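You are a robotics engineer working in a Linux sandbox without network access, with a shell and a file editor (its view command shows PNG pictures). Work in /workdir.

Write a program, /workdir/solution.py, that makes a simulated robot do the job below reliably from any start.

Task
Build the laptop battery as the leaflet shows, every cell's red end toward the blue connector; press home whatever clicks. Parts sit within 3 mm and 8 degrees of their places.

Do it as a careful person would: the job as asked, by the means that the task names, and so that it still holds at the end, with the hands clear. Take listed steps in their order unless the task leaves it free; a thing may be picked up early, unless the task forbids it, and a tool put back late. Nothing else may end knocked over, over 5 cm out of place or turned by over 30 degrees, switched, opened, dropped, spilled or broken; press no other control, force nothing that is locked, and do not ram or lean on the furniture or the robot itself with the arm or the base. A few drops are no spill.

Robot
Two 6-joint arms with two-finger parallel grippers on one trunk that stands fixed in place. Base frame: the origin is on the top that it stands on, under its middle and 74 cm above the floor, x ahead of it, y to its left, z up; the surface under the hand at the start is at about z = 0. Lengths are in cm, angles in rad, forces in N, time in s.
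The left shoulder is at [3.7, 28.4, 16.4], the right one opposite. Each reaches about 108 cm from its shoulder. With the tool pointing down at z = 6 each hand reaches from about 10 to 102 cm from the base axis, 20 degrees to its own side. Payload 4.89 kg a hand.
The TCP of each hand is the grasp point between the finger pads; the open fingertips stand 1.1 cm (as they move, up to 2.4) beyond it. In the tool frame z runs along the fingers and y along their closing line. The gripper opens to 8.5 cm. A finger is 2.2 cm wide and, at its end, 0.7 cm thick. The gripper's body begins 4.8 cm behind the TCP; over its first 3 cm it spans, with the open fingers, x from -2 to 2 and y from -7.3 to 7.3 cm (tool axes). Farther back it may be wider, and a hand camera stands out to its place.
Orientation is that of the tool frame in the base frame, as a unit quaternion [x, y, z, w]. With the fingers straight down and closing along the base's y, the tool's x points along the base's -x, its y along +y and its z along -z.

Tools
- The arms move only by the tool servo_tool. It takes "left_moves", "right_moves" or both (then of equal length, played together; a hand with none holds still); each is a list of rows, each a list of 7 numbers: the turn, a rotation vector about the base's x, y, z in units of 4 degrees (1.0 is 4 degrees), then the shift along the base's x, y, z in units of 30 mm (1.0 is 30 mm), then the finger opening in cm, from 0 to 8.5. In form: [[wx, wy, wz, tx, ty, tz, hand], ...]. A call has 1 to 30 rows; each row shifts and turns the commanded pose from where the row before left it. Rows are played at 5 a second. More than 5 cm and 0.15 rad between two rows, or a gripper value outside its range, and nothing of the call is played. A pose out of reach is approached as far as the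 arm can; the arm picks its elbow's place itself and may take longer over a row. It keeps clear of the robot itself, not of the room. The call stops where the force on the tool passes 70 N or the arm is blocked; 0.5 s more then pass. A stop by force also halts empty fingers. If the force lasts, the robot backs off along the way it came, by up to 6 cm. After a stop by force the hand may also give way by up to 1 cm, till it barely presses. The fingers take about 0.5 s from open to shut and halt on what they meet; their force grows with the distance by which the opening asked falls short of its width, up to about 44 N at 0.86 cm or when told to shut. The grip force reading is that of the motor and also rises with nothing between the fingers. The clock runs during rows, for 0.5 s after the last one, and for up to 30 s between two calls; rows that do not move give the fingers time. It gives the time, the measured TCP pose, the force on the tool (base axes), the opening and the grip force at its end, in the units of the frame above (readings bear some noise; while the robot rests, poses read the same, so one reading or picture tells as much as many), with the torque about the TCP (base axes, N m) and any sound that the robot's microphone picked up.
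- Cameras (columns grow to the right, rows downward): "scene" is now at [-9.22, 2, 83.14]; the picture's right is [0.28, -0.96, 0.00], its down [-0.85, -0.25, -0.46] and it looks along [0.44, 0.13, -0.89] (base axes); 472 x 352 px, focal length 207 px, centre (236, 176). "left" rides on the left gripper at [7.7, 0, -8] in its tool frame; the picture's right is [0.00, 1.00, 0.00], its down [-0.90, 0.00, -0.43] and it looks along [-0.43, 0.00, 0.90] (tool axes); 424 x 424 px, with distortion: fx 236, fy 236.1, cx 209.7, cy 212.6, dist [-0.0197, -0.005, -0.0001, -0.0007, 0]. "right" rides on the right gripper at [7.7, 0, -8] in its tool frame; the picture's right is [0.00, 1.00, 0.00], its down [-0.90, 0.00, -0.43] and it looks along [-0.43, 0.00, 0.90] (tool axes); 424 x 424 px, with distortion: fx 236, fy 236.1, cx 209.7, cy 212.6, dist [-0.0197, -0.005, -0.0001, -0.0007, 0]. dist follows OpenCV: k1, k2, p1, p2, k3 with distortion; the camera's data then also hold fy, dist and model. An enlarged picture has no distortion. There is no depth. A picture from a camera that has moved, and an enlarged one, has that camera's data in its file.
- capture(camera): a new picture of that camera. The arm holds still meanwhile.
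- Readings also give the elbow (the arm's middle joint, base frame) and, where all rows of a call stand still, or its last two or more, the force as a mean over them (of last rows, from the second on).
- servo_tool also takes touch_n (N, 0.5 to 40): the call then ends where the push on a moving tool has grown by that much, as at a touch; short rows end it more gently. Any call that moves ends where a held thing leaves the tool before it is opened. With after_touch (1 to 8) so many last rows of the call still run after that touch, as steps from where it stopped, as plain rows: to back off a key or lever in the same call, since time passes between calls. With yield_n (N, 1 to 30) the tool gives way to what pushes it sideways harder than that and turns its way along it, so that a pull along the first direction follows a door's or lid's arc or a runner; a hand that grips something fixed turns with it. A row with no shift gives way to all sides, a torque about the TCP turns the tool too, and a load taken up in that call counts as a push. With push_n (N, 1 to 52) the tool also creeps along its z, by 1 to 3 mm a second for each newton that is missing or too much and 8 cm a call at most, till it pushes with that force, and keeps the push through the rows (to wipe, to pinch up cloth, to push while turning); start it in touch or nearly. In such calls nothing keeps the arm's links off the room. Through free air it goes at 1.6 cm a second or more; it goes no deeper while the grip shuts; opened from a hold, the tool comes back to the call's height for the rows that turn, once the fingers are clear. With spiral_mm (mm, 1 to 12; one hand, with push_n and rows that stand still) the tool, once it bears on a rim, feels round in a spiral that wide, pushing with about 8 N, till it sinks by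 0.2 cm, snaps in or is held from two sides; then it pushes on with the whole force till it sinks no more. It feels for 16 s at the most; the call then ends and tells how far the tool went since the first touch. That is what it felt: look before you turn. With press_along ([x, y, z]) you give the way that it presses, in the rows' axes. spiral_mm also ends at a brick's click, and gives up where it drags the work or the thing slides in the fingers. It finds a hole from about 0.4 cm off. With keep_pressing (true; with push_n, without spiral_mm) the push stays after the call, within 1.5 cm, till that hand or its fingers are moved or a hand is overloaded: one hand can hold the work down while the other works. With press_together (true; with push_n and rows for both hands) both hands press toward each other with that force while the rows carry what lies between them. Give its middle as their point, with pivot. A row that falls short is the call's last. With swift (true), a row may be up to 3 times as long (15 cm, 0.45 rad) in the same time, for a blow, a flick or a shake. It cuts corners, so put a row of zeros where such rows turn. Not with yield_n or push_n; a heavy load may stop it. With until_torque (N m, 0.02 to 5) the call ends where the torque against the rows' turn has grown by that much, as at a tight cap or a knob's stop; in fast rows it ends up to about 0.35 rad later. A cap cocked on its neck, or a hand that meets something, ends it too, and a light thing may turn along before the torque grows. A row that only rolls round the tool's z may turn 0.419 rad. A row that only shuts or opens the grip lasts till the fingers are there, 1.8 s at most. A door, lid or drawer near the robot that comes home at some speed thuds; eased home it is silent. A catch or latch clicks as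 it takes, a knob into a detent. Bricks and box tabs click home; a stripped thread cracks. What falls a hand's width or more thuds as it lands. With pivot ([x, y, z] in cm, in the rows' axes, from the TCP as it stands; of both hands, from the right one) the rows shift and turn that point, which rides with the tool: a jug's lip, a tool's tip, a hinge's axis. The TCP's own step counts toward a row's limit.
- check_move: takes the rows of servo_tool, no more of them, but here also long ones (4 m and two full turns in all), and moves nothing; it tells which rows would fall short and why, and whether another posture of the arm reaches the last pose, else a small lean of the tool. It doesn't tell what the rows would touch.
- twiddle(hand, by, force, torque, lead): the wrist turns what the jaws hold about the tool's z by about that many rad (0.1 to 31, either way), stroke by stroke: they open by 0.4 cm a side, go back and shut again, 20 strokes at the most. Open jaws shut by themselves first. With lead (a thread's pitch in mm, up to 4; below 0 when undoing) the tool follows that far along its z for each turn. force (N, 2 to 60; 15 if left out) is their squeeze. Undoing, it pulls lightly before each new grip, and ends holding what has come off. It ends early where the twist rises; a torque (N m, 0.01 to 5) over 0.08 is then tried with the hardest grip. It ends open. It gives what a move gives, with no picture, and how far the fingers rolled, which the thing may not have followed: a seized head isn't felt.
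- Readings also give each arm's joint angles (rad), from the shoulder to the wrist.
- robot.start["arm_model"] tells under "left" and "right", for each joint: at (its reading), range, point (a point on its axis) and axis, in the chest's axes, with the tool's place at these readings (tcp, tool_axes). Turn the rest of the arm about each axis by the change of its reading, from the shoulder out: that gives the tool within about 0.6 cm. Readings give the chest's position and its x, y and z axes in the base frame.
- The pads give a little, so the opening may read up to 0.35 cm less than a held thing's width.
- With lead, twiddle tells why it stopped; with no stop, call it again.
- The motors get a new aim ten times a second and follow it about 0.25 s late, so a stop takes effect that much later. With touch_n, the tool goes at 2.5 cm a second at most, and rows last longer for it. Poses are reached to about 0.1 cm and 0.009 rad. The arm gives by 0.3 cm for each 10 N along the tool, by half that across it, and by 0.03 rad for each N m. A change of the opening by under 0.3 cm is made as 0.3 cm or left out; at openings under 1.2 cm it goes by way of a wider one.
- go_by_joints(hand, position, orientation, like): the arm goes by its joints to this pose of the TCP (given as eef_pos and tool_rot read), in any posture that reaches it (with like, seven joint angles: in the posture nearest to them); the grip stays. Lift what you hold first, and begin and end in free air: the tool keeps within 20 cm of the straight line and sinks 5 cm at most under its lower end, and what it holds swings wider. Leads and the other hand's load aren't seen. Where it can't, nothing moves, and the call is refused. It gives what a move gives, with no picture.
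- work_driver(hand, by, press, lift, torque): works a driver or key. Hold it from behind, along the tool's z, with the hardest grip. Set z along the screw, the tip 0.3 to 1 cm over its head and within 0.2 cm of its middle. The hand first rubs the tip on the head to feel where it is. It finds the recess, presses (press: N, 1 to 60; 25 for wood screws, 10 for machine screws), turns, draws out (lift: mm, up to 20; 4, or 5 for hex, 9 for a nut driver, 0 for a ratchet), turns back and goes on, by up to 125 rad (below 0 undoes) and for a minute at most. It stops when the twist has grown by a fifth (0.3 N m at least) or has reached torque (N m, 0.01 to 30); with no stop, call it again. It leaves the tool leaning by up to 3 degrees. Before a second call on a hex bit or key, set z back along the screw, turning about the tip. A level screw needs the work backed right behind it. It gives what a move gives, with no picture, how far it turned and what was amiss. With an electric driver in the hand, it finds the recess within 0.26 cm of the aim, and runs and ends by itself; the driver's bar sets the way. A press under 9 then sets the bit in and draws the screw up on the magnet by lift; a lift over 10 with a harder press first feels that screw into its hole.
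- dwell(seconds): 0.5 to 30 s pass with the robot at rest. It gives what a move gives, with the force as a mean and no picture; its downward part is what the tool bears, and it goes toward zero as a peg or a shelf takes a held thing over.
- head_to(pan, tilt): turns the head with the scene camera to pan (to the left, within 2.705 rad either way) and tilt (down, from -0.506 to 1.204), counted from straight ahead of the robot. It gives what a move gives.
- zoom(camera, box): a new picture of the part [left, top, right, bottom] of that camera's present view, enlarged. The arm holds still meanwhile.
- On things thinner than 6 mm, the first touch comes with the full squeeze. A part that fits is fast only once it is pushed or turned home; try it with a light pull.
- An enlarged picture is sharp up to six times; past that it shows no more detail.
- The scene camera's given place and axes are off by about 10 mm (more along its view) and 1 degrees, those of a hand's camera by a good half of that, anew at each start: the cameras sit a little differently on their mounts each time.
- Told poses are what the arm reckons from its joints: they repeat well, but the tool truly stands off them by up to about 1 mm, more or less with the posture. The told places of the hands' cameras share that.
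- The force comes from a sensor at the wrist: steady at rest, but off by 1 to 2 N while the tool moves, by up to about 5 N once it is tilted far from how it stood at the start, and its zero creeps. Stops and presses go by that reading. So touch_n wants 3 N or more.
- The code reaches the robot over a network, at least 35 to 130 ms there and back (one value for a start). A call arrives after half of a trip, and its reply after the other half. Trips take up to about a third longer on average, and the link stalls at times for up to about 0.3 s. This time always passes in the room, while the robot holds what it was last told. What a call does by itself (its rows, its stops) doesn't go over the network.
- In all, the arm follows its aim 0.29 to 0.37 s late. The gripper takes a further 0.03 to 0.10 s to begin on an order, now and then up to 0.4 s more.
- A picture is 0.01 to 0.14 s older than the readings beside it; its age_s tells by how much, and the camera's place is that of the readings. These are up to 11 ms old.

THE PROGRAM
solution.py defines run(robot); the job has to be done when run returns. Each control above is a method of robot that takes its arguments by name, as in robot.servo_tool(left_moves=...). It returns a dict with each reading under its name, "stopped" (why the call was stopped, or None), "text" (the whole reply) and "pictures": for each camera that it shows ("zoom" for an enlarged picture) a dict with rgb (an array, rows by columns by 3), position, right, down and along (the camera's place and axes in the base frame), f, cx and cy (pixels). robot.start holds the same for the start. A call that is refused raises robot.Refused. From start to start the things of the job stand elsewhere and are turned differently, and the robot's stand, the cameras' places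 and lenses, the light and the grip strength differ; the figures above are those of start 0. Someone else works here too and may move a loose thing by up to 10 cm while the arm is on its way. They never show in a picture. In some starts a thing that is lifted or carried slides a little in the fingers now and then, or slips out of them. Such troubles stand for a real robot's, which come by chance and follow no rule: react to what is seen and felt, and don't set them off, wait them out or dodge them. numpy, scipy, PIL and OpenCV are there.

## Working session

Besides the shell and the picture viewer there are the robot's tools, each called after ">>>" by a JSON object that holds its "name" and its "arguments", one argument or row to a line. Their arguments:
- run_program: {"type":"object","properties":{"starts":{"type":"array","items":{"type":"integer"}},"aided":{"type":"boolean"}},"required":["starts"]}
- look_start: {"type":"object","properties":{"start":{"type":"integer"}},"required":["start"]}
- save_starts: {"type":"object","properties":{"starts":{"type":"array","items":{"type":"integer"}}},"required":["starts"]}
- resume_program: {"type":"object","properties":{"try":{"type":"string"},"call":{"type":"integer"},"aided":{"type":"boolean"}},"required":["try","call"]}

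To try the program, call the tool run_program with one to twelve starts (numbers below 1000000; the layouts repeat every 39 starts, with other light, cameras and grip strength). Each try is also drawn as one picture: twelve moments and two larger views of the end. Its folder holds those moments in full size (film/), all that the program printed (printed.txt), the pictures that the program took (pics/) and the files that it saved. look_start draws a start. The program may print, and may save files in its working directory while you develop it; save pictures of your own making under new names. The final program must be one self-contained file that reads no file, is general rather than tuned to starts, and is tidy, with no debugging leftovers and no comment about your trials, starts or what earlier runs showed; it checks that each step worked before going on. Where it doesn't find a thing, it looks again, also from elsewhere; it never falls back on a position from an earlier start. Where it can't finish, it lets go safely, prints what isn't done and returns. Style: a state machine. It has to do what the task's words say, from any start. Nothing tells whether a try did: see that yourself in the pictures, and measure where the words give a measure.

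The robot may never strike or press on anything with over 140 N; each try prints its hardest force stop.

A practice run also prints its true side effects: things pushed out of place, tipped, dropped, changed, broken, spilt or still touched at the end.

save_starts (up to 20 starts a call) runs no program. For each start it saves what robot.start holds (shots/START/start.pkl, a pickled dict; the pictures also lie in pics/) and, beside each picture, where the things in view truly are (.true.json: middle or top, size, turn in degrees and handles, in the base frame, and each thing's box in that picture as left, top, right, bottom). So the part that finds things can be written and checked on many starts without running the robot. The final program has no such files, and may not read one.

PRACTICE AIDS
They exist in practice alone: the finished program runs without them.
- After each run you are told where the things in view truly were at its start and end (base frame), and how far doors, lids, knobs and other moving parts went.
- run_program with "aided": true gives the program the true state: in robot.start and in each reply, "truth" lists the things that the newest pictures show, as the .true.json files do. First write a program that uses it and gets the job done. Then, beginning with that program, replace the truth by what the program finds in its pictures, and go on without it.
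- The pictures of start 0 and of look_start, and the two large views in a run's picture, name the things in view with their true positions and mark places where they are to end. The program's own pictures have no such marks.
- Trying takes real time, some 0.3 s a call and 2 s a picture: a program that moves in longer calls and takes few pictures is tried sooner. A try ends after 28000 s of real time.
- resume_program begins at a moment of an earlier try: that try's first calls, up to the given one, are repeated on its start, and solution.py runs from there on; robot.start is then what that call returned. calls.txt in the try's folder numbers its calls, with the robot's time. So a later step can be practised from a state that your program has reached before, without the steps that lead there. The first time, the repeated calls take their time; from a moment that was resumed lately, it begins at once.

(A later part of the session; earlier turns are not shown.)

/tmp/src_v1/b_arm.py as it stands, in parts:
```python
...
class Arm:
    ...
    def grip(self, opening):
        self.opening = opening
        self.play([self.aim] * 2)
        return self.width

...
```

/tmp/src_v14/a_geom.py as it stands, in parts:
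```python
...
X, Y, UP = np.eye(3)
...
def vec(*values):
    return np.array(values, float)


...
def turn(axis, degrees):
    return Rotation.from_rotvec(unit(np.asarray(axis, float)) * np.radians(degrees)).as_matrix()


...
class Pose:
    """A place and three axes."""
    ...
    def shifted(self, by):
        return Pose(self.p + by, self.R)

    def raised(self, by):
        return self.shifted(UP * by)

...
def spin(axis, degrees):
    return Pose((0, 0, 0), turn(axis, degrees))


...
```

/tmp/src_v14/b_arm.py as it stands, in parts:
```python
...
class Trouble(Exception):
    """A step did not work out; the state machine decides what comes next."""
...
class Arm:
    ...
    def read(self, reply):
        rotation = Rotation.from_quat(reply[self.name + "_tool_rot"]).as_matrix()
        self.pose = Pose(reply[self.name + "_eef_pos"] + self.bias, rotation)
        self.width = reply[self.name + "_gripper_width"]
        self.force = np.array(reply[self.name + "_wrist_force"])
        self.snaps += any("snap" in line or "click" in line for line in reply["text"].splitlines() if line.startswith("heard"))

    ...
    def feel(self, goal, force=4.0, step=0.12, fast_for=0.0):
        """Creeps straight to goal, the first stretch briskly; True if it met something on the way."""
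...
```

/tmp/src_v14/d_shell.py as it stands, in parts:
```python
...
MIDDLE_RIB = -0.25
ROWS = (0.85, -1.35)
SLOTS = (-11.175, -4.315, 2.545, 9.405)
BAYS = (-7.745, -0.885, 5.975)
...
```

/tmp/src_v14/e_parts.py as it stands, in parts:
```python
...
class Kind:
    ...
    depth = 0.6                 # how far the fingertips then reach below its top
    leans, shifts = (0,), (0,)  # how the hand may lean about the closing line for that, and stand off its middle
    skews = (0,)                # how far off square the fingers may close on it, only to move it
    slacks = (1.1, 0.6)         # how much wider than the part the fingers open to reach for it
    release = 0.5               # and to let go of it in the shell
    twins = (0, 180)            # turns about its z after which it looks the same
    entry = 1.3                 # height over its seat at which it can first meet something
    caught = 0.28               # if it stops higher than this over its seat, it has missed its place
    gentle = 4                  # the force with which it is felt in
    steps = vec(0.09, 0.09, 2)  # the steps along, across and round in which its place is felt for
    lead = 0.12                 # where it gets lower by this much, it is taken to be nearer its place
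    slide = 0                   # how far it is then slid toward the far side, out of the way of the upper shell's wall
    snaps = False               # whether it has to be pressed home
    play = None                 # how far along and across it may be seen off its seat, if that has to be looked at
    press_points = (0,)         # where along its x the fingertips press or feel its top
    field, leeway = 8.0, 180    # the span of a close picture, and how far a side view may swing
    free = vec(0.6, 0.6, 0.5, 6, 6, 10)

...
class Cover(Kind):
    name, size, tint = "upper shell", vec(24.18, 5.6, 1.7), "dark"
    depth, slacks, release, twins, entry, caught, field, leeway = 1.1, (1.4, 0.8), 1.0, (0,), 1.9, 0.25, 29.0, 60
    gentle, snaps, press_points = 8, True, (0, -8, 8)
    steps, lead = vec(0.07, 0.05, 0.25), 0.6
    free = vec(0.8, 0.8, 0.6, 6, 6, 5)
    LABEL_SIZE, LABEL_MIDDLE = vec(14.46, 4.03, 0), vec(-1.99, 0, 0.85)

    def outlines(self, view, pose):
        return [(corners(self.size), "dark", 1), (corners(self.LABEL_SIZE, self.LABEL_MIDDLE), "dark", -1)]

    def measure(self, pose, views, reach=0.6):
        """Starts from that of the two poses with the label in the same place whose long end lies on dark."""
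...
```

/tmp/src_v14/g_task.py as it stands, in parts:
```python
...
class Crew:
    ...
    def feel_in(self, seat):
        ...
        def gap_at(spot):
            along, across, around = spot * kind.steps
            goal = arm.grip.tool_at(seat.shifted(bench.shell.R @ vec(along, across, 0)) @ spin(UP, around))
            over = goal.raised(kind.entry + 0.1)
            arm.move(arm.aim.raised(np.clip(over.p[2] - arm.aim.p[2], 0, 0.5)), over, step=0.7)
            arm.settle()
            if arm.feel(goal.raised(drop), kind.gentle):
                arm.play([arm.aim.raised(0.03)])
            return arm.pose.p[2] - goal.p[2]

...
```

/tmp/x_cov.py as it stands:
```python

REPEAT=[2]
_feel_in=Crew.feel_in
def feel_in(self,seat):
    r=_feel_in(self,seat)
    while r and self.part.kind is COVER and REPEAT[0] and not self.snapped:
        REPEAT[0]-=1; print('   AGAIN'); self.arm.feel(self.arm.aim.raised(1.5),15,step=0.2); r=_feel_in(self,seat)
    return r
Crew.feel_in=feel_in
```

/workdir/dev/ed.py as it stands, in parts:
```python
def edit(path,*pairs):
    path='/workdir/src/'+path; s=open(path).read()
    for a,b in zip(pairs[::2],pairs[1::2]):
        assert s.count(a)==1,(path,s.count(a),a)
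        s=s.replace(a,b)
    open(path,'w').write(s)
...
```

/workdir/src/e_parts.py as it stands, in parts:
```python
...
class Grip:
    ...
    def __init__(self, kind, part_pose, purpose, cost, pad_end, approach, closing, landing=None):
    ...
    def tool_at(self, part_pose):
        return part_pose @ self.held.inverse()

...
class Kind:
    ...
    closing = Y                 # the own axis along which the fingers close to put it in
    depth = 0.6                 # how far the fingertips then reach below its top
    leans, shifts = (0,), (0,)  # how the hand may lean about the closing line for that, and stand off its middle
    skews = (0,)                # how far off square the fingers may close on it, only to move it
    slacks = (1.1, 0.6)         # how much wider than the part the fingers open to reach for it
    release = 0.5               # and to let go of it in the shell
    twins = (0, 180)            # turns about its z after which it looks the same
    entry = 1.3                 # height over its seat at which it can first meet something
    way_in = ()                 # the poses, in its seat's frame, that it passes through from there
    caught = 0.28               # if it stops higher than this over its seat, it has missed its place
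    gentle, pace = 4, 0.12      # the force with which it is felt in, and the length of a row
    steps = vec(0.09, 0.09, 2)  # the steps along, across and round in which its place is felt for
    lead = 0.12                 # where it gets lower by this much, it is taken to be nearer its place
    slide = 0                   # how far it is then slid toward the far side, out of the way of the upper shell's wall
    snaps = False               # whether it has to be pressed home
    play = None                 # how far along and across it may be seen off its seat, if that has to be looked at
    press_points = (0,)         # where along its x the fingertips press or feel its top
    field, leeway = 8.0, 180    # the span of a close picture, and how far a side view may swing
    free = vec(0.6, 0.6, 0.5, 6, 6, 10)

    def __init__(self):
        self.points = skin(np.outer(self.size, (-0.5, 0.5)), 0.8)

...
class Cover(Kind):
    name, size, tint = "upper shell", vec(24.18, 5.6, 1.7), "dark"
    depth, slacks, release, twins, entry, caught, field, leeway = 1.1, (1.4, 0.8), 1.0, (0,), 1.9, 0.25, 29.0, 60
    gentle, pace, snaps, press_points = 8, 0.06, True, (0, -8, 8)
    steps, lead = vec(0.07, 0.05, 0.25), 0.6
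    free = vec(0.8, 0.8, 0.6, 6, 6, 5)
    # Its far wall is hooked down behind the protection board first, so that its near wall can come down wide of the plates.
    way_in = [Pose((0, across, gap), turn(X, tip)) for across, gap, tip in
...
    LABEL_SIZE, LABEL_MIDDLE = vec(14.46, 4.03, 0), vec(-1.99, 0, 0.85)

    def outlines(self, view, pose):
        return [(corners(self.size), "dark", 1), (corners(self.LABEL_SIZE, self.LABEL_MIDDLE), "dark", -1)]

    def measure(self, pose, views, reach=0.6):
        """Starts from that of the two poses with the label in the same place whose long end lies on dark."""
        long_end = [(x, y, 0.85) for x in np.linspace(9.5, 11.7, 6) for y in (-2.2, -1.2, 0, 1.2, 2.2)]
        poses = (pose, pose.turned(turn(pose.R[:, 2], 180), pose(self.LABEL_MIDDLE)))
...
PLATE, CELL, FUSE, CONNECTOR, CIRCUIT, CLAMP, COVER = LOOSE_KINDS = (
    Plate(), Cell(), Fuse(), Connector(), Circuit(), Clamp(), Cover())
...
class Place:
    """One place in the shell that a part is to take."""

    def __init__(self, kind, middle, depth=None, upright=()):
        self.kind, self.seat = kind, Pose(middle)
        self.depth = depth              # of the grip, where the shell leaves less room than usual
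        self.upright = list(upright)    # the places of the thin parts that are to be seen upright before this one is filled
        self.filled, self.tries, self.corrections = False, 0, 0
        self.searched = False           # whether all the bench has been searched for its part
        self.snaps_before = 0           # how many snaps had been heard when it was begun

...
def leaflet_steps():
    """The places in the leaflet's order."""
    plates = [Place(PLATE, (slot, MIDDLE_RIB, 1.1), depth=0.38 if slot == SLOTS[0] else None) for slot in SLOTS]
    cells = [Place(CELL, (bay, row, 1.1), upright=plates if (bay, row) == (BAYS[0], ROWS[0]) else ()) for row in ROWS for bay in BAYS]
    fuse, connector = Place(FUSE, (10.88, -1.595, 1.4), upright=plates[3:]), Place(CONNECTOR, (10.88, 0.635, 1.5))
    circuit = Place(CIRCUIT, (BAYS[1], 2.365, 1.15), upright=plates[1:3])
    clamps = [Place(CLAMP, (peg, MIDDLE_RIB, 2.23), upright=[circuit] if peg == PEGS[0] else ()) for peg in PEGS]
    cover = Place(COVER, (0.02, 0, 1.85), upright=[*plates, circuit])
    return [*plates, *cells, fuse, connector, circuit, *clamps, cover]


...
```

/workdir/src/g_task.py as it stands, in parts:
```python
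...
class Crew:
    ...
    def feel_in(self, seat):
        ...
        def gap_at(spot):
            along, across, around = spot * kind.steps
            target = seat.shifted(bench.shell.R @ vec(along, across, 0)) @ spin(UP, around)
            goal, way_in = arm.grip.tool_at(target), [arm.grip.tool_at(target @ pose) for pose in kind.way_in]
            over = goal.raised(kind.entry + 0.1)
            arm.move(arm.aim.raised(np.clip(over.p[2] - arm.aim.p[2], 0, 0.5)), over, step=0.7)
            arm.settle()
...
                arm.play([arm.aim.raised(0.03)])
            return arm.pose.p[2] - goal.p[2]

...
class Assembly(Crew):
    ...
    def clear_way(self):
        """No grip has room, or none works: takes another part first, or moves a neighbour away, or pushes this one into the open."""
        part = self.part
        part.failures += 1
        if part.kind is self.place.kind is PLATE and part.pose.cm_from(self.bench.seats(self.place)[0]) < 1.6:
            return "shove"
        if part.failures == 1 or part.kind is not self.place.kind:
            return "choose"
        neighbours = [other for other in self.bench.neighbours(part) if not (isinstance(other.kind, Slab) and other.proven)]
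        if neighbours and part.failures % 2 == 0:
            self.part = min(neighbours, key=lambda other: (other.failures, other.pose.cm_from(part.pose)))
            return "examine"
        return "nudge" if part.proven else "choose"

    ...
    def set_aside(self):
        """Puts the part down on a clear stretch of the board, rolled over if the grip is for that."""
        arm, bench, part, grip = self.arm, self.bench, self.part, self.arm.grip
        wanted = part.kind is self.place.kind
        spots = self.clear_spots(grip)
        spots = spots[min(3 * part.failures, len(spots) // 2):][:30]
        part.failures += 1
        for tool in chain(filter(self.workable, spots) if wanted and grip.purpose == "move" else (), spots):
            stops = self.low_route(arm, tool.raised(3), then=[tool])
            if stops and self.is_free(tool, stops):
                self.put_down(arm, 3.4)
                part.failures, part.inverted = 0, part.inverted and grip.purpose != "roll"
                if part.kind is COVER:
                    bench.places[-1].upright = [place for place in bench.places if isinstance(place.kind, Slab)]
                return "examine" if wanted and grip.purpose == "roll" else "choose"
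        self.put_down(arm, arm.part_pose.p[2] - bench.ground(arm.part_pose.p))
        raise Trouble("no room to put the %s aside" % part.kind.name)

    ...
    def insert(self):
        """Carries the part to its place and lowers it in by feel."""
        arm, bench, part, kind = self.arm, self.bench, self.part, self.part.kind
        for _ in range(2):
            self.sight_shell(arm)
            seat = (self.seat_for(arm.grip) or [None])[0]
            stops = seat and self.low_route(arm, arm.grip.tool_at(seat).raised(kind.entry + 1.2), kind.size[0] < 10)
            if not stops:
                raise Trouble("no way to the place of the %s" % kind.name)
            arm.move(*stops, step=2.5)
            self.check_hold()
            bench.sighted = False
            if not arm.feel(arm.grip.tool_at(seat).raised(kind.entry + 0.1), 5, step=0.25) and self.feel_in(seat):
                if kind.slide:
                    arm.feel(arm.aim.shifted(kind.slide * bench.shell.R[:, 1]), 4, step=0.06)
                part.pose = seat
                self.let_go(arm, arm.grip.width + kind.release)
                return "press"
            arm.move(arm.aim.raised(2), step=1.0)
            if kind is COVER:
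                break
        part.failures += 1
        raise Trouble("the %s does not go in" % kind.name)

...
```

```bash
cd /workdir && cp -r src /tmp/src_v15_hook && python3 - <<'E'
exec(open('dev/ed.py').read())
edit('e_parts.py',
'''    # Its far wall is hooked down behind the protection board first, so that its near wall can come down wide of the plates.
    way_in = [Pose((0, across, gap), turn(X, tip)) for across, gap, tip in
              ((0.37, 1.7, -7), (0.37, 1.0, -7), (0.07, 1.0, -7), (-0.05, 0.65, 0), (0, 0.5, 0))]
''','',
'''    way_in = ()                 # the poses, in its seat's frame, that it passes through from there
''','',
'''    gentle, pace = 4, 0.12      # the force with which it is felt in, and the length of a row
''','''    gentle = 4                  # the force with which it is felt in
''',
'''    gentle, pace, snaps, press_points = 8, 0.06, True, (0, -8, 8)
''','''    gentle, snaps, press_points = 8, True, (0, -8, 8)
''',
'''    def __init__(self, kind, middle, depth=None, upright=()):
        self.kind, self.seat = kind, Pose(middle)
        self.depth = depth              # of the grip, where the shell leaves less room than usual
''','''    def __init__(self, kind, middle, depth=None, slide=0.0, upright=()):
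        self.kind, self.seat = kind, Pose(middle)
        self.depth = depth              # of the grip, where the shell leaves less room than usual
        self.slide = slide              # toward the connector: an end plate can't topple outward from the outer side of its slot
''',
'''    plates = [Place(PLATE, (slot, MIDDLE_RIB, 1.1), depth=0.38 if slot == SLOTS[0] else None) for slot in SLOTS]
    cells = [Place(CELL, (bay, row, 1.1), upright=plates if (bay, row) == (BAYS[0], ROWS[0]) else ()) for row in ROWS for bay in BAYS]
''','''    plates = [Place(PLATE, (slot, MIDDLE_RIB, 1.1), depth, slide)
              for slot, depth, slide in zip(SLOTS, (0.38, None, None, None), (-0.11, 0, 0, 0.11))]
    cells = [Place(CELL, (bay, row, 1.1)) for row in ROWS for bay in BAYS]
    cells[0].upright, cells[2].upright = plates[:3], plates[3:]
''')
edit('g_task.py',
'''            goal, way_in = arm.grip.tool_at(target), [arm.grip.tool_at(target @ pose) for pose in kind.way_in]
''','''            goal = arm.grip.tool_at(target)
''',
'if any(arm.feel(stop, kind.gentle, kind.pace) for stop in (*way_in, goal.raised(drop))):','if arm.feel(goal.raised(drop), kind.gentle):',
'arm.feel(arm.aim.shifted(kind.slide * bench.shell.R[:, 1]), 4, step=0.06)','arm.feel(arm.aim.shifted(bench.shell.R @ vec(self.place.slide, kind.slide, 0)), 4, step=0.06)',
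'''        part.failures += 1
        raise Trouble("the %s does not go in" % kind.name)
''','''        part.failures += 1
        self.place.upright = bench.thin_parts()
        raise Trouble("the %s does not go in" % kind.name)
''',
'bench.places[-1].upright = [place for place in bench.places if isinstance(place.kind, Slab)]','bench.places[-1].upright = bench.thin_parts()')
E
diff /tmp/src_v14/g_task.py src/g_task.py; sed -n 1,110p src/f_bench.py
```

```text
299a300,312
>     def lift(self, grip):
>         """Raises the part from where it lay, and draws it out from under an arm's base, which bulges over its foot."""
>         arm, bench = self.arm, self.bench
>         bench.sighted = bench.sighted and not bench.over_shell(self.part.pose.p, 1)
>         if arm.feel(arm.aim.shifted(1.2 * grip.way_out), 18, step=0.3):
>             self.let_go(arm, grip.opening)
>             raise Trouble("the %s is caught" % grip.kind.name)
>         for base in self.bases:
>             lack = 2.5 - base.distance(arm.part_pose(grip.kind.points)).min()
>             if lack > 0:
>                 arm.feel(arm.aim.shifted(lack * square_to(arm.part_pose.p - base.pose.p, UP)), 5, step=0.4)
>         arm.move(arm.aim.shifted(1.8 * grip.way_out), step=1.0)
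> 
307a321,322
>         if as_taken < 0.15 and support < 0.55:
>             raise Trouble("the %s has swung round in the fingers" % grip.kind.name)
377c392,393
<             goal = arm.grip.tool_at(seat.shifted(bench.shell.R @ vec(along, across, 0)) @ spin(UP, around))
---
>             target = seat.shifted(bench.shell.R @ vec(along, across, 0)) @ spin(UP, around)
>             goal = arm.grip.tool_at(target)
691,695c707
<             self.bench.sighted = self.bench.sighted and not self.bench.over_shell(part.pose.p, 1)
<             if arm.feel(arm.aim.shifted(1.2 * grip.way_out), 18, step=0.3):
<                 self.let_go(arm, grip.opening)
<                 raise Trouble("the %s is caught" % part.kind.name)
<             arm.move(arm.aim.shifted(1.8 * grip.way_out), step=1.0)
---
>             self.lift(grip)
743c755
<                     bench.places[-1].upright = [place for place in bench.places if isinstance(place.kind, Slab)]
---
>                     bench.places[-1].upright = bench.thin_parts()
764c776
<                     arm.feel(arm.aim.shifted(kind.slide * bench.shell.R[:, 1]), 4, step=0.06)
---
>                     arm.feel(arm.aim.shifted(bench.shell.R @ vec(self.place.slide, kind.slide, 0)), 4, step=0.06)
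771a784
>         self.place.upright = bench.thin_parts()


# ---------------------------------------------------------------- what is known of the bench

class Bench:
    """The job board with all that stands on it and round it."""

    # The holders that stand on the job board, as (middle, size) in the shell's frame.
    HOLDERS = ([((u, -6.5, 0.4), (1.5, 1.0, 0.8)) for u in (17.5, 21.3, 25.1, 28.9)]
               + [((u, -8.0, 0.4), (0.9, 1.7, 0.8)) for u in (-4, 4)]
               + [((u, 1.7, 0.4), (1.2, 2.5, 0.8)) for u in (18.0, 23.2, 28.4)])
    # Flat stretches of the board where a part can be put down, in the same frame.
    CLEARINGS = ([(u, v) for u in (21, 25, 17.5, 29) for v in (8, 10.5)] + [(u, v) for u in (-19, -24, -29) for v in (9, 11)]
                 + [(u, -10) for u in (11, -11, 0, 20)] + [(u, 9.5) for u in (0, 7, -7)])

    def __init__(self, shell, bases):
        self.board = self.shell = shell
        self.bases = bases      # of the arms, as wide as their feet
        self.sighted = False    # whether the shell has been measured since it was last touched
        self.places = leaflet_steps()
        self.parts, self.clutter, self.walls, self.rejected = [], [], [], []
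        self.misses = 0         # how often a part was not where it was expected
        self.leaflet = leaflet_pose(shell((2, 15.5, -1)), bearing(shell.R[:, 0]))
        self.leaflet_width = 64

    # where things are

    @property
    def top(self):
        return self.board.p[2]

    def over_board(self, p):
        return np.all(np.abs(self.board.local(p) - BOARD_MIDDLE)[:2] < BOARD_SIZE[:2] / 2)

    def over_shell(self, p, margin=0.0):
        return np.all(np.abs(self.shell.local(p))[:2] < SHELL_SIZE[:2] / 2 + margin)

    def on_bench(self, p):
        """Whether a point lies low, and where an arm can reach it."""
        return abs(p[2] - self.top) < 6 and any(np.linalg.norm((p - base.pose.p)[:2]) < SPAN for base in self.bases)

    def ground(self, p):
        return self.top - (0 if self.over_board(p) else BOARD_SIZE[2])

    def settle(self, view, point, height):
        """The spot along the line of sight to point that lies height over the shell, the board or the table."""
        on_shell, on_board, on_table = (view.at_height(view.project(point), self.top + rise + height) for rise in (1, 0, -BOARD_SIZE[2]))
        return on_shell if self.over_shell(on_shell) else on_board if self.over_board(on_board) else on_table

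    def lay(self, kind, views, pose, support):
        """The pose made to rest flat on the board, the table or a holder, if the views bear that out as well."""
        flat = laid_flat(pose)
        if flat.degrees_from(pose) < (22 if kind is CLAMP else 13) and not self.over_shell(pose.p):
            for ground in (self.top, self.top - BOARD_SIZE[2], self.top + 0.8)[:3 if kind is CLAMP else 2]:
                rise = ground + kind.extent(lowest_axis(pose)) - pose.p[2]
                if abs(rise) < 0.35:
                    resting, backing = fit(LEVEL_CLAMP if kind is CLAMP else kind, flat.raised(rise), views, LEVEL, reach=0.3)
                    if backing > support - (0.25 if kind is CIRCUIT else 0.15):
                        return resting, backing
        return pose, support

    def follow(self, board):
        """Takes all that is on the job board along with it, if a jolt has moved it."""
        if board is not None and (board.cm_from(self.board) > 0.4 or board.degrees_from(self.board) > 1):
            jolt = board @ self.board.inverse()
            for part in self.parts:
                part.pose = jolt @ part.pose if self.over_board(part.pose.p) else part.pose
            self.board = self.shell = board

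    def seats(self, place):
        """The poses, alike to look at, in which a part fills the place."""
        return [self.shell @ place.seat @ spin(UP, twin) for twin in place.kind.twins]

    def place_of(self, part):
        """The open place that a part has got into, and its seat there; or (None, None)."""
        for place in self.places:
            if place.kind is part.kind and not place.filled:
                for seat in self.seats(place):
                    off = np.abs(seat.local(part.pose.p))
                    if np.all(off < (0.5, 0.35, part.kind.caught + 0.15)) and part.kind.aligned(part.pose, seat):
                        return place, seat
        return None, None

    # what the arms keep clear of

    def floor(self):
        return [Solid(self.board @ Pose((0, 0, -6)), (300, 300, 10)), Solid(self.board @ Pose(BOARD_MIDDLE), BOARD_SIZE)]

    def leaflet_solids(self):
        sheet = vec(self.leaflet_width, LEAFLET_SIZE[1], 3)
        stand = flat_pose(self.leaflet.p, bearing(self.leaflet.R[:, 0]))
        return [Solid(self.leaflet @ Pose((0, sheet[1] / 2, -1.5)), sheet),
                Solid(stand @ Pose((0, 10.5, 0)), (self.leaflet_width, 20, 1))]

    def note_walls(self, left_view, right_view):
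        """Finds the room's walls in a wide view of each half of the bench; unless it shows, one is taken to be just behind the leaflet."""
        for view in (left_view, right_view):
            view.hide(self.leaflet_solids(), 1.5)
        behind = self.board.local(self.leaflet(LEAFLET_SIZE * Y))[1] + 2
        back = find_wall(left_view, self.board, Y) or find_wall(right_view, self.board, Y) or wall_at(self.board, Y, behind)
        self.walls = [back, *filter(None, (find_wall(left_view, self.board, -X), find_wall(right_view, self.board, X)))]

    def fitted(self, kinds=LOOSE_KINDS, without=None):
        return [place.kind.solid(self.seats(place)[0]) for place in self.places
                if place.filled and place.kind in kinds and place is not without]

    def battery(self, without=None):
        return ([Solid(self.shell.raised(0.6), (*SHELL_SIZE[:2], 1.2))] + self.fitted(without=without)
                + [Solid(self.shell @ Pose((peg, MIDDLE_RIB, 1.2)), (0.6, 0.4, 2.5)) for peg in PEGS])
```

```bash
cd /workdir && python3 - <<'E'
exec(open('dev/ed.py').read())
edit('e_parts.py','cells[0].upright, cells[2].upright = plates[:3], plates[3:]','cells[0].upright, cells[2].upright = plates[:], plates[3:]')
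edit('g_task.py','''            target = seat.shifted(bench.shell.R @ vec(along, across, 0)) @ spin(UP, around)
            goal = arm.grip.tool_at(target)
''','''            goal = arm.grip.tool_at(seat.shifted(bench.shell.R @ vec(along, across, 0)) @ spin(UP, around))
''')
edit('f_bench.py','''    # what the arms keep clear of
''','''    def thin_parts(self):
        """The places in which a part stands on edge by now."""
        return [place for place in self.places if place.filled and isinstance(place.kind, Slab)]

    # what the arms keep clear of
''')
E
./build.sh /tmp/x_cov.py; grep -n "KeyboardInterrupt" -B3 dev/*.py | head
```

```text
unused globals []
attrs never used []
lines 2674 longest 145
dev/trace.py-100-    f=getattr(Assembly,name)
dev/trace.py-101-    def g(self):
dev/trace.py-102-        TAG[0]=name
dev/trace.py:103:        if time.time()-T0>LIMIT[0]: raise KeyboardInterrupt
--
dev/x_pcb.py-24-    for al in (-0.4,-0.3,-0.2,-0.1,0.1,0.2,0.3,0.4): gap_at(al,0.07)
dev/x_pcb.py-25-    self.check_hold()
dev/x_pcb.py-26-    arm.move(arm.aim.raised(3))
dev/x_pcb.py:27:    raise KeyboardInterrupt
```

>>> {"name": "run_program", "arguments": {
  "starts": [77,108,296,68,40,43,47,74,55,60,71,66],
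  "aided": true
}}

```text
start 77: the program ran to its end; ended at 1413 s after 1122 calls; force stops 0; side effects: none; picture: runs/075_start77/film.png
truly, at the start (base frame, cm): green battery cell middle [25.3, 39.2, 1.9], turned -1.0 degrees; green battery cell middle [20.0, 24.3, 1.9], turned 103.0 degrees; green battery cell middle [37.3, 34.5, 1.9], turned 77.0 degrees; green battery cell middle [28.2, 23.7, 1.9], turned -90.0 degrees; green battery cell middle [19.9, 32.4, 1.9], turned 53.0 degrees; green battery cell middle [33.6, 23.7, 1.9], turned -90.0 degrees; protection board middle [21.8, 5.5, 2.0], turned -90.0 degrees; upper battery shell middle [39.5, 5.5, 1.8], turned -90.0 degrees; battery leaflet middle [56.4, 7.0, 13.3], turned -90.0 degrees; lower battery shell middle [29.8, 5.5, 2.2], turned -90.0 degrees; grey job board middle [30.3, 5.5, 1.0], turned -90.0 degrees
truly, at the end (base frame, cm): contact plate middle [29.5, -3.8, 2.1], turned -90.0 degrees; green battery cell middle [28.4, 6.4, 2.1], turned -91.0 degrees; connector block middle [30.4, -5.3, 2.5], turned -90.0 degrees; upper battery shell middle [29.8, 5.6, 2.8], turned -90.0 degrees
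real 1790 s | 15 seen, off: ['0:plate[-0.1 -0.   0. ] y0 t11'] | 2 notes: The cell clamp is not where it was expected. | The battery is built.

start 108: the program ran to its end; ended at 1623 s after 1242 calls; force stops 0; side effects: none; picture: runs/075_start108/film.png
truly, at the start (base frame, cm): green battery cell middle [22.8, 28.4, 1.9], turned 90.0 degrees; green battery cell middle [42.5, 37.8, 1.9], turned 109.0 degrees; green battery cell middle [28.2, 23.7, 1.9], turned -90.0 degrees; green battery cell middle [33.7, 30.6, 2.1], turned -28.0 degrees; green battery cell middle [33.6, 23.7, 1.9], turned -90.0 degrees; protection board middle [21.8, 5.5, 2.0], turned -90.0 degrees; cell clamp middle [31.5, -12.5, 2.0], turned -82.0 degrees; cell clamp middle [31.5, -17.7, 2.0], turned -100.0 degrees; cell clamp middle [31.5, -22.9, 2.0], turned -86.0 degrees; connector block middle [43.5, -10.2, 1.6], turned 9.0 degrees; thermal fuse middle [46.4, -24.0, 0.4], turned 38.0 degrees; upper battery shell middle [39.5, 5.5, 1.8], turned -90.0 degrees; battery leaflet middle [57.5, 4.0, 13.3], turned -89.0 degrees; lower battery shell middle [29.8, 5.5, 2.2], turned -90.0 degrees; grey job board middle [30.3, 5.5, 1.0], turned -90.0 degrees
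truly, at the end (base frame, cm): contact plate middle [29.6, -3.8, 2.1], turned -89.0 degrees; green battery cell middle [28.5, -0.5, 2.1], turned -90.0 degrees; green battery cell middle [28.4, 13.4, 2.1], turned -90.0 degrees; green battery cell middle [30.7, 6.6, 2.1], turned -90.0 degrees; connector block middle [30.5, -5.3, 2.5], turned 90.0 degrees; upper battery shell middle [29.8, 5.6, 2.8], turned -90.0 degrees
real 2032 s | 17 seen, off: [] | 8 notes: The shell's rim doesn't show; the next place is left to be felt for. | The shell's rim doesn't show; the next place is left to be felt for. | The upper shell is not where it was expected. | The battery is built.

start 296: the program ran to its end; ended at 1421 s after 1045 calls; force stops 0; side effects: none; picture: runs/075_start296/film.png
truly, at the start (base frame, cm): green battery cell middle [44.2, 36.2, 1.9], turned -109.0 degrees; green battery cell middle [26.8, 37.3, 2.1], turned -86.0 degrees; green battery cell middle [28.0, 28.8, 1.9], turned -33.0 degrees; green battery cell middle [44.2, 26.2, 1.9], turned -131.0 degrees; green battery cell middle [51.3, 34.8, 0.9], turned 93.0 degrees; green battery cell middle [38.6, 28.7, 1.9], turned -90.0 degrees; cell clamp middle [36.5, -7.5, 2.0], turned -82.0 degrees; connector block middle [49.5, -10.6, 1.2], turned -3.0 degrees; thermal fuse middle [48.4, -21.6, 1.4], turned -21.0 degrees; upper battery shell middle [44.6, 8.9, 1.8], turned 79.0 degrees; battery leaflet middle [62.5, 11.6, 13.3], turned -89.0 degrees; lower battery shell middle [34.8, 10.5, 2.2], turned -90.0 degrees; grey job board middle [35.3, 10.5, 1.0], turned -90.0 degrees; orange cloth middle [33.8, -48.1, 1.7], its own corners [[31.4, -44.2, 0.1], [26.1, -51.9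, 0.3], [36.8, -56.6, 0.1], [44.6, -39.0, 0.1]], 29% lying open
truly, at the end (base frame, cm): contact plate middle [34.7, 1.2, 2.1], turned -88.0 degrees; green battery cell middle [33.6, 18.5, 2.1], turned -90.0 degrees; green battery cell middle [33.5, 11.6, 2.1], turned -90.0 degrees; green battery cell middle [35.8, 4.8, 2.1], turned -90.0 degrees; green battery cell middle [35.7, 18.5, 2.1], turned -90.0 degrees; green battery cell middle [33.6, 4.6, 2.1], turned -90.0 degrees; green battery cell middle [35.7, 11.6, 2.1], turned -90.0 degrees; cell clamp middle [34.6, 16.4, 3.2], turned -90.0 degrees; connector block middle [35.5, -0.3, 2.5], turned -90.0 degrees; upper battery shell middle [34.9, 10.6, 2.8], turned -90.0 degrees
real 1778 s | 16 seen, off: [] | 3 notes: The cell clamp is not where it was expected. | The cell clamp is not where it was expected. | The battery is built.

start 68: the program ran to its end; ended at 1225 s after 931 calls; force stops 0; side effects: none; picture: runs/075_start68/film.png
truly, at the start (base frame, cm): green battery cell middle [47.8, 41.2, 1.9], turned -78.0 degrees; green battery cell middle [43.7, 25.6, 1.9], turned -179.0 degrees; connector block middle [44.3, -9.5, 2.1], turned -78.0 degrees; thermal fuse middle [55.8, -15.5, 0.4], turned 37.0 degrees; upper battery shell middle [45.8, 6.0, 1.8], turned 96.0 degrees; battery leaflet middle [61.3, 10.5, 13.3], turned -90.0 degrees
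truly, at the end (base frame, cm): contact plate middle [34.7, 21.8, 2.1], turned -91.0 degrees; contact plate middle [34.7, 8.1, 2.1], turned -90.0 degrees; contact plate middle [34.7, 1.2, 2.1], turned -90.0 degrees; green battery cell middle [35.7, 4.6, 2.1], turned -90.0 degrees; green battery cell middle [35.8, 11.5, 2.1], turned -90.0 degrees; green battery cell middle [33.6, 18.4, 2.1], turned -90.0 degrees; green battery cell middle [35.8, 18.3, 2.1], turned -90.0 degrees; protection board middle [37.3, 11.5, 2.1], turned -90.0 degrees; cell clamp middle [34.6, 16.4, 3.2], turned -90.0 degrees; cell clamp middle [34.6, 9.5, 3.2], turned -90.0 degrees; connector block middle [35.5, -0.3, 2.5], turned -90.0 degrees; upper battery shell middle [34.9, 10.6, 2.8], turned -90.0 degrees
real 1532 s | 17 seen, off: [] | 2 notes: insert: the part slipped out of the fingers | The battery is built.

start 40: the program ran to its end; ended at 1285 s after 1048 calls; force stops 0; side effects: none; picture: runs/075_start40/film.png
truly, at the start (base frame, cm): green battery cell middle [17.5, 32.4, 1.9], turned -153.0 degrees; green battery cell middle [21.5, 22.8, 1.9], turned 30.0 degrees; green battery cell middle [29.0, 38.3, 1.9], turned -173.0 degrees; green battery cell middle [28.2, 23.7, 1.9], turned -90.0 degrees; green battery cell middle [38.2, 31.1, 1.9], turned 115.0 degrees; green battery cell middle [33.6, 23.7, 1.9], turned -90.0 degrees; protection board middle [21.8, 5.5, 2.0], turned -90.0 degrees; cell clamp middle [31.5, -12.5, 2.0], turned -82.0 degrees; cell clamp middle [31.5, -17.7, 2.0], turned -100.0 degrees; cell clamp middle [31.5, -22.9, 2.0], turned -86.0 degrees; connector block middle [41.1, -14.4, 1.6], turned 118.0 degrees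; thermal fuse middle [40.3, -25.5, 1.4], turned -69.0 degrees; upper battery shell middle [39.5, 5.5, 1.8], turned -90.0 degrees; battery leaflet middle [56.8, -2.1, 13.3], turned -91.0 degrees; lower battery shell middle [29.8, 5.5, 2.2], turned -90.0 degrees; grey job board middle [30.3, 5.5, 1.0], turned -90.0 degrees
truly, at the end (base frame, cm): contact plate middle [29.6, -3.8, 2.1], turned -90.0 degrees; green battery cell middle [28.5, -0.3, 2.1], turned -90.0 degrees; green battery cell middle [28.5, 13.4, 2.1], turned -90.0 degrees; green battery cell middle [30.7, 6.4, 2.1], turned -90.0 degrees; connector block middle [30.5, -5.3, 2.5], turned -90.0 degrees; upper battery shell middle [29.9, 5.6, 2.8], turned -90.0 degrees
real 1604 s | 16 seen, off: [] | 1 notes: The battery is built.

start 43: the program ran to its end; ended at 1335 s after 1027 calls; force stops 0; side effects: none; picture: runs/075_start43/film.png
truly, at the start (base frame, cm): green battery cell middle [47.5, 42.0, 1.9], turned -177.0 degrees; green battery cell middle [22.3, -1.9, 1.9], turned -78.0 degrees; green battery cell middle [21.0, 31.7, 1.7], turned -15.0 degrees; green battery cell middle [46.2, 31.8, 1.9], turned 160.0 degrees; green battery cell middle [32.1, 51.4, 0.9], turned 28.0 degrees; green battery cell middle [42.2, 27.0, 1.9], turned -14.0 degrees; protection board middle [26.8, 10.5, 2.0], turned -90.0 degrees; cell clamp middle [36.5, -7.5, 2.0], turned -82.0 degrees; cell clamp middle [36.5, -12.7, 2.0], turned -100.0 degrees; cell clamp middle [36.5, -17.9, 2.0], turned -86.0 degrees; connector block middle [50.5, -4.6, 1.1], turned -10.0 degrees; thermal fuse middle [55.5, -13.9, 0.4], turned -20.0 degrees; upper battery shell middle [44.5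, 10.5, 1.8], turned -90.0 degrees; battery leaflet middle [61.3, 10.5, 13.3], turned -90.0 degrees; lower battery shell middle [34.8, 10.5, 2.2], turned -90.0 degrees; grey job board middle [35.3, 10.5, 1.0], turned -90.0 degrees
truly, at the end (base frame, cm): contact plate middle [34.6, 1.1, 2.1], turned -89.0 degrees; green battery cell middle [33.5, 11.4, 2.1], turned -90.0 degrees; green battery cell middle [35.7, 4.6, 2.1], turned -90.0 degrees; green battery cell middle [35.7, 11.4, 2.1], turned -90.0 degrees; connector block middle [35.5, -0.3, 2.5], turned -90.0 degrees; upper battery shell middle [34.8, 10.6, 2.8], turned -90.0 degrees
real 1681 s | 15 seen, off: [] | 2 notes: The cell clamp is not where it was expected. | The battery is built.

start 47: the program ran to its end; ended at 1157 s after 933 calls; force stops 0; side effects: none; picture: runs/075_start47/film.png
truly, at the start (base frame, cm): green battery cell middle [41.5, 37.9, 1.9], turned -73.0 degrees; green battery cell middle [47.5, 37.8, 1.9], turned -55.0 degrees; green battery cell middle [44.0, 30.2, 1.9], turned 128.0 degrees; cell clamp middle [36.5, -7.5, 2.0], turned -82.0 degrees; cell clamp middle [36.5, -12.7, 2.0], turned -100.0 degrees; cell clamp middle [36.5, -17.9, 2.0], turned -86.0 degrees; connector block middle [47.4, -10.1, 1.6], turned 37.0 degrees; thermal fuse middle [48.0, -21.8, 1.4], turned -49.0 degrees; upper battery shell middle [44.5, 10.5, 1.8], turned -90.0 degrees; battery leaflet middle [62.1, 8.5, 13.3], turned -89.0 degrees; lower battery shell middle [34.8, 10.5, 2.2], turned -90.0 degrees; grey job board middle [35.3, 10.5, 1.0], turned -90.0 degrees
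truly, at the end (base frame, cm): contact plate middle [34.7, 1.1, 2.1], turned -90.0 degrees; green battery cell middle [35.8, 4.6, 2.1], turned -90.0 degrees; green battery cell middle [33.6, 18.3, 2.1], turned -90.0 degrees; green battery cell middle [35.7, 11.5, 2.1], turned -90.0 degrees; connector block middle [35.5, -0.3, 2.5], turned 90.0 degrees; upper battery shell middle [34.9, 10.6, 2.8], turned -90.0 degrees
real 1470 s | 15 seen, off: [] | 1 notes: The battery is built.

start 74: the program ran to its end; ended at 1414 s after 1083 calls; force stops 0; side effects: none; picture: runs/075_start74/film.png
truly, at the start (base frame, cm): green battery cell middle [33.7, 32.9, 2.0], turned 85.0 degrees; green battery cell middle [39.8, 26.4, 1.9], turned 26.0 degrees; green battery cell middle [41.1, 33.7, 1.9], turned 117.0 degrees; green battery cell middle [33.6, 23.7, 1.9], turned -90.0 degrees; cell clamp middle [31.5, -12.5, 2.0], turned -82.0 degrees; cell clamp middle [31.5, -17.7, 2.0], turned -100.0 degrees; connector block middle [40.3, -9.8, 1.6], turned 57.0 degrees; upper battery shell middle [39.5, 5.5, 1.8], turned -90.0 degrees; battery leaflet middle [56.4, -0.6, 13.3], turned -88.0 degrees; lower battery shell middle [29.8, 5.5, 2.2], turned -90.0 degrees; grey job board middle [30.3, 5.5, 1.0], turned -90.0 degrees
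truly, at the end (base frame, cm): contact plate middle [29.6, -3.8, 2.1], turned -90.0 degrees; green battery cell middle [28.5, -0.4, 2.1], turned -90.0 degrees; green battery cell middle [30.7, -0.4, 2.1], turned -90.0 degrees; green battery cell middle [28.5, 13.4, 2.1], turned -90.0 degrees; green battery cell middle [30.7, 13.4, 2.1], turned -90.0 degrees; cell clamp middle [29.6, 11.4, 3.2], turned -90.0 degrees; cell clamp middle [29.6, 4.5, 3.2], turned -90.0 degrees; connector block middle [30.5, -5.3, 2.5], turned -90.0 degrees; upper battery shell middle [29.9, 5.6, 2.8], turned -90.0 degrees
real 1762 s | 16 seen, off: [] | 4 notes: pick: the cell seems to have moved | pick: the part slipped out of the fingers | pick: the part slipped out of the fingers | The battery is built.

start 55: the program ran to its end; ended at 1449 s after 1062 calls; force stops 0; side effects: none; picture: runs/075_start55/film.png
truly, at the start (base frame, cm): green battery cell middle [51.9, 28.5, 0.9], turned -91.0 degrees; green battery cell middle [41.0, 39.6, 1.9], turned -91.0 degrees; green battery cell middle [42.9, 31.7, 1.9], turned -13.0 degrees; cell clamp middle [36.5, -7.5, 2.0], turned -82.0 degrees; cell clamp middle [36.5, -12.7, 2.0], turned -100.0 degrees; cell clamp middle [36.5, -17.9, 2.0], turned -86.0 degrees; connector block middle [45.7, -6.4, 1.6], turned 107.0 degrees; thermal fuse middle [45.8, -20.8, 1.4], turned -131.0 degrees; upper battery shell middle [44.5, 10.5, 1.8], turned -90.0 degrees; battery leaflet middle [62.4, 9.9, 13.3], turned -91.0 degrees; lower battery shell middle [34.8, 10.5, 2.2], turned -90.0 degrees; grey job board middle [35.3, 10.5, 1.0], turned -90.0 degrees
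truly, at the end (base frame, cm): contact plate middle [34.6, 1.2, 2.1], turned -90.0 degrees; green battery cell middle [35.7, 4.8, 2.1], turned -90.0 degrees; green battery cell middle [33.6, 11.6, 2.1], turned -90.0 degrees; green battery cell middle [35.7, 18.5, 2.1], turned -90.0 degrees; connector block middle [35.5, -0.3, 2.5], turned 90.0 degrees; upper battery shell middle [34.9, 10.6, 2.8], turned -90.0 degrees
real 1766 s | 15 seen, off: [] | 3 notes: insert: the part slipped out of the fingers | The cell clamp is not where it was expected. | The battery is built.

start 60: the program ran to its end; ended at 1568 s after 1152 calls; force stops 1, the hardest at 72 N; side effects: none; picture: runs/075_start60/film.png
truly, at the start (base frame, cm): green battery cell middle [20.6, 38.4, 1.9], turned 143.0 degrees; green battery cell middle [16.1, -2.4, 1.7], turned 24.0 degrees; green battery cell middle [17.4, 25.2, 1.9], turned 138.0 degrees; green battery cell middle [28.2, 23.7, 1.9], turned -90.0 degrees; green battery cell middle [41.0, 35.2, 1.9], turned -42.0 degrees; green battery cell middle [33.6, 23.7, 1.9], turned -90.0 degrees; protection board middle [21.8, 5.5, 2.0], turned -90.0 degrees; cell clamp middle [31.5, -12.5, 2.0], turned -82.0 degrees; cell clamp middle [31.5, -17.7, 2.0], turned -100.0 degrees; cell clamp middle [31.5, -22.9, 2.0], turned -86.0 degrees; connector block middle [43.4, -10.1, 1.6], turned 20.0 degrees; thermal fuse middle [45.6, -15.8, 0.4], turned -9.0 degrees; upper battery shell middle [39.5, 5.5, 1.8], turned -90.0 degrees; battery leaflet middle [56.3, 5.5, 13.3], turned -90.0 degrees; lower battery shell middle [29.8, 5.5, 2.2], turned -90.0 degrees; grey job board middle [30.3, 5.5, 1.0], turned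 -90.0 degrees
truly, at the end (base frame, cm): contact plate middle [29.5, -3.8, 2.1], turned 90.0 degrees; green battery cell middle [28.5, 13.3, 2.1], turned -90.0 degrees; connector block middle [30.4, -5.3, 2.5], turned -90.0 degrees; upper battery shell middle [29.8, 5.6, 2.8], turned -90.0 degrees
real 1948 s | 15 seen, off: [] | 6 notes: insert: the part slipped out of the fingers | The cell clamp is not where it was expected. | The cell clamp is not home. | The battery is built.

start 71: the program ran to its end; ended at 1444 s after 1140 calls; force stops 1, the hardest at 70 N; side effects: none; picture: runs/075_start71/film.png
truly, at the start (base frame, cm): green battery cell middle [43.5, 36.9, 1.9], turned 107.0 degrees; green battery cell middle [23.0, -6.5, 1.9], turned 47.0 degrees; green battery cell middle [26.7, 32.4, 1.9], turned 17.0 degrees; green battery cell middle [33.2, 23.7, 1.9], turned -90.0 degrees; green battery cell middle [16.8, 23.5, 0.9], turned -44.0 degrees; green battery cell middle [41.1, 25.3, 1.9], turned 44.0 degrees; protection board middle [26.8, 5.5, 2.0], turned -90.0 degrees; cell clamp middle [36.5, -12.5, 2.0], turned -82.0 degrees; connector block middle [32.8, -9.5, 1.6], turned 128.0 degrees; thermal fuse middle [55.7, -27.2, 0.4], turned 94.0 degrees; upper battery shell middle [43.6, 8.4, 1.8], turned 83.0 degrees; battery leaflet middle [60.8, 3.5, 13.3], turned -92.0 degrees; lower battery shell middle [34.8, 5.5, 2.2], turned -90.0 degrees; grey job board middle [35.3, 5.5, 1.0], turned -90.0 degrees
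truly, at the end (base frame, cm): contact plate middle [34.7, -3.9, 2.1], turned -90.0 degrees; green battery cell middle [33.5, -0.4, 2.1], turned -90.0 degrees; green battery cell middle [35.7, 6.5, 2.1], turned -90.0 degrees; green battery cell middle [35.7, -0.4, 2.1], turned -90.0 degrees; cell clamp middle [34.7, 11.4, 3.2], turned -90.0 degrees; connector block middle [35.5, -5.3, 2.5], turned 90.0 degrees; upper battery shell middle [34.9, 5.6, 2.8], turned -90.0 degrees
real 1815 s | 15 seen, off: [] | 7 notes: The cell clamp is not where it was expected. | The cell clamp is not where it was expected. | The cell clamp is not where it was expected. | The battery is built.

start 66: the program ran to its end; ended at 1295 s after 982 calls; force stops 0; side effects: none; picture: runs/075_start66/film.png
truly, at the start (base frame, cm): green battery cell middle [37.9, 34.0, 1.9], turned -156.0 degrees; green battery cell middle [47.6, 28.6, 1.9], turned -127.0 degrees; green battery cell middle [36.0, 43.3, 2.0], turned -66.0 degrees; green battery cell middle [34.2, 28.7, 1.9], turned -179.0 degrees; cell clamp middle [36.5, -7.5, 2.0], turned -82.0 degrees; cell clamp middle [36.5, -12.7, 2.0], turned -100.0 degrees; cell clamp middle [36.5, -17.9, 2.0], turned -86.0 degrees; connector block middle [47.2, -7.7, 1.6], turned -103.0 degrees; thermal fuse middle [56.0, -15.3, 0.4], turned 158.0 degrees; upper battery shell middle [44.5, 10.5, 1.8], turned -90.0 degrees; battery leaflet middle [62.1, 12.4, 13.3], turned -88.0 degrees; orange cloth middle [33.8, -48.1, 1.7], its own corners [[31.4, -44.2, 0.1], [26.1, -51.9, 0.3], [36.8, -56.6, 0.1], [44.6, -39.0, 0.1]], 29% lying open; lower battery shell middle [34.8, 10.5, 2.2], turned -90.0 degrees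; grey job board middle [35.3, 10.5, 1.0], turned -90.0 degrees
truly, at the end (base frame, cm): contact plate middle [34.7, 1.1, 2.1], turned -90.0 degrees; green battery cell middle [35.8, 4.5, 2.1], turned -90.0 degrees; green battery cell middle [35.7, 11.4, 2.1], turned -90.0 degrees; green battery cell middle [33.5, 11.5, 2.1], turned -90.0 degrees; green battery cell middle [35.8, 18.4, 2.1], turned -90.0 degrees; connector block middle [35.5, -0.3, 2.5], turned -90.0 degrees; upper battery shell middle [34.9, 10.6, 2.8], turned -90.0 degrees
real 1594 s | 15 seen, off: [] | 1 notes: The battery is built.
```

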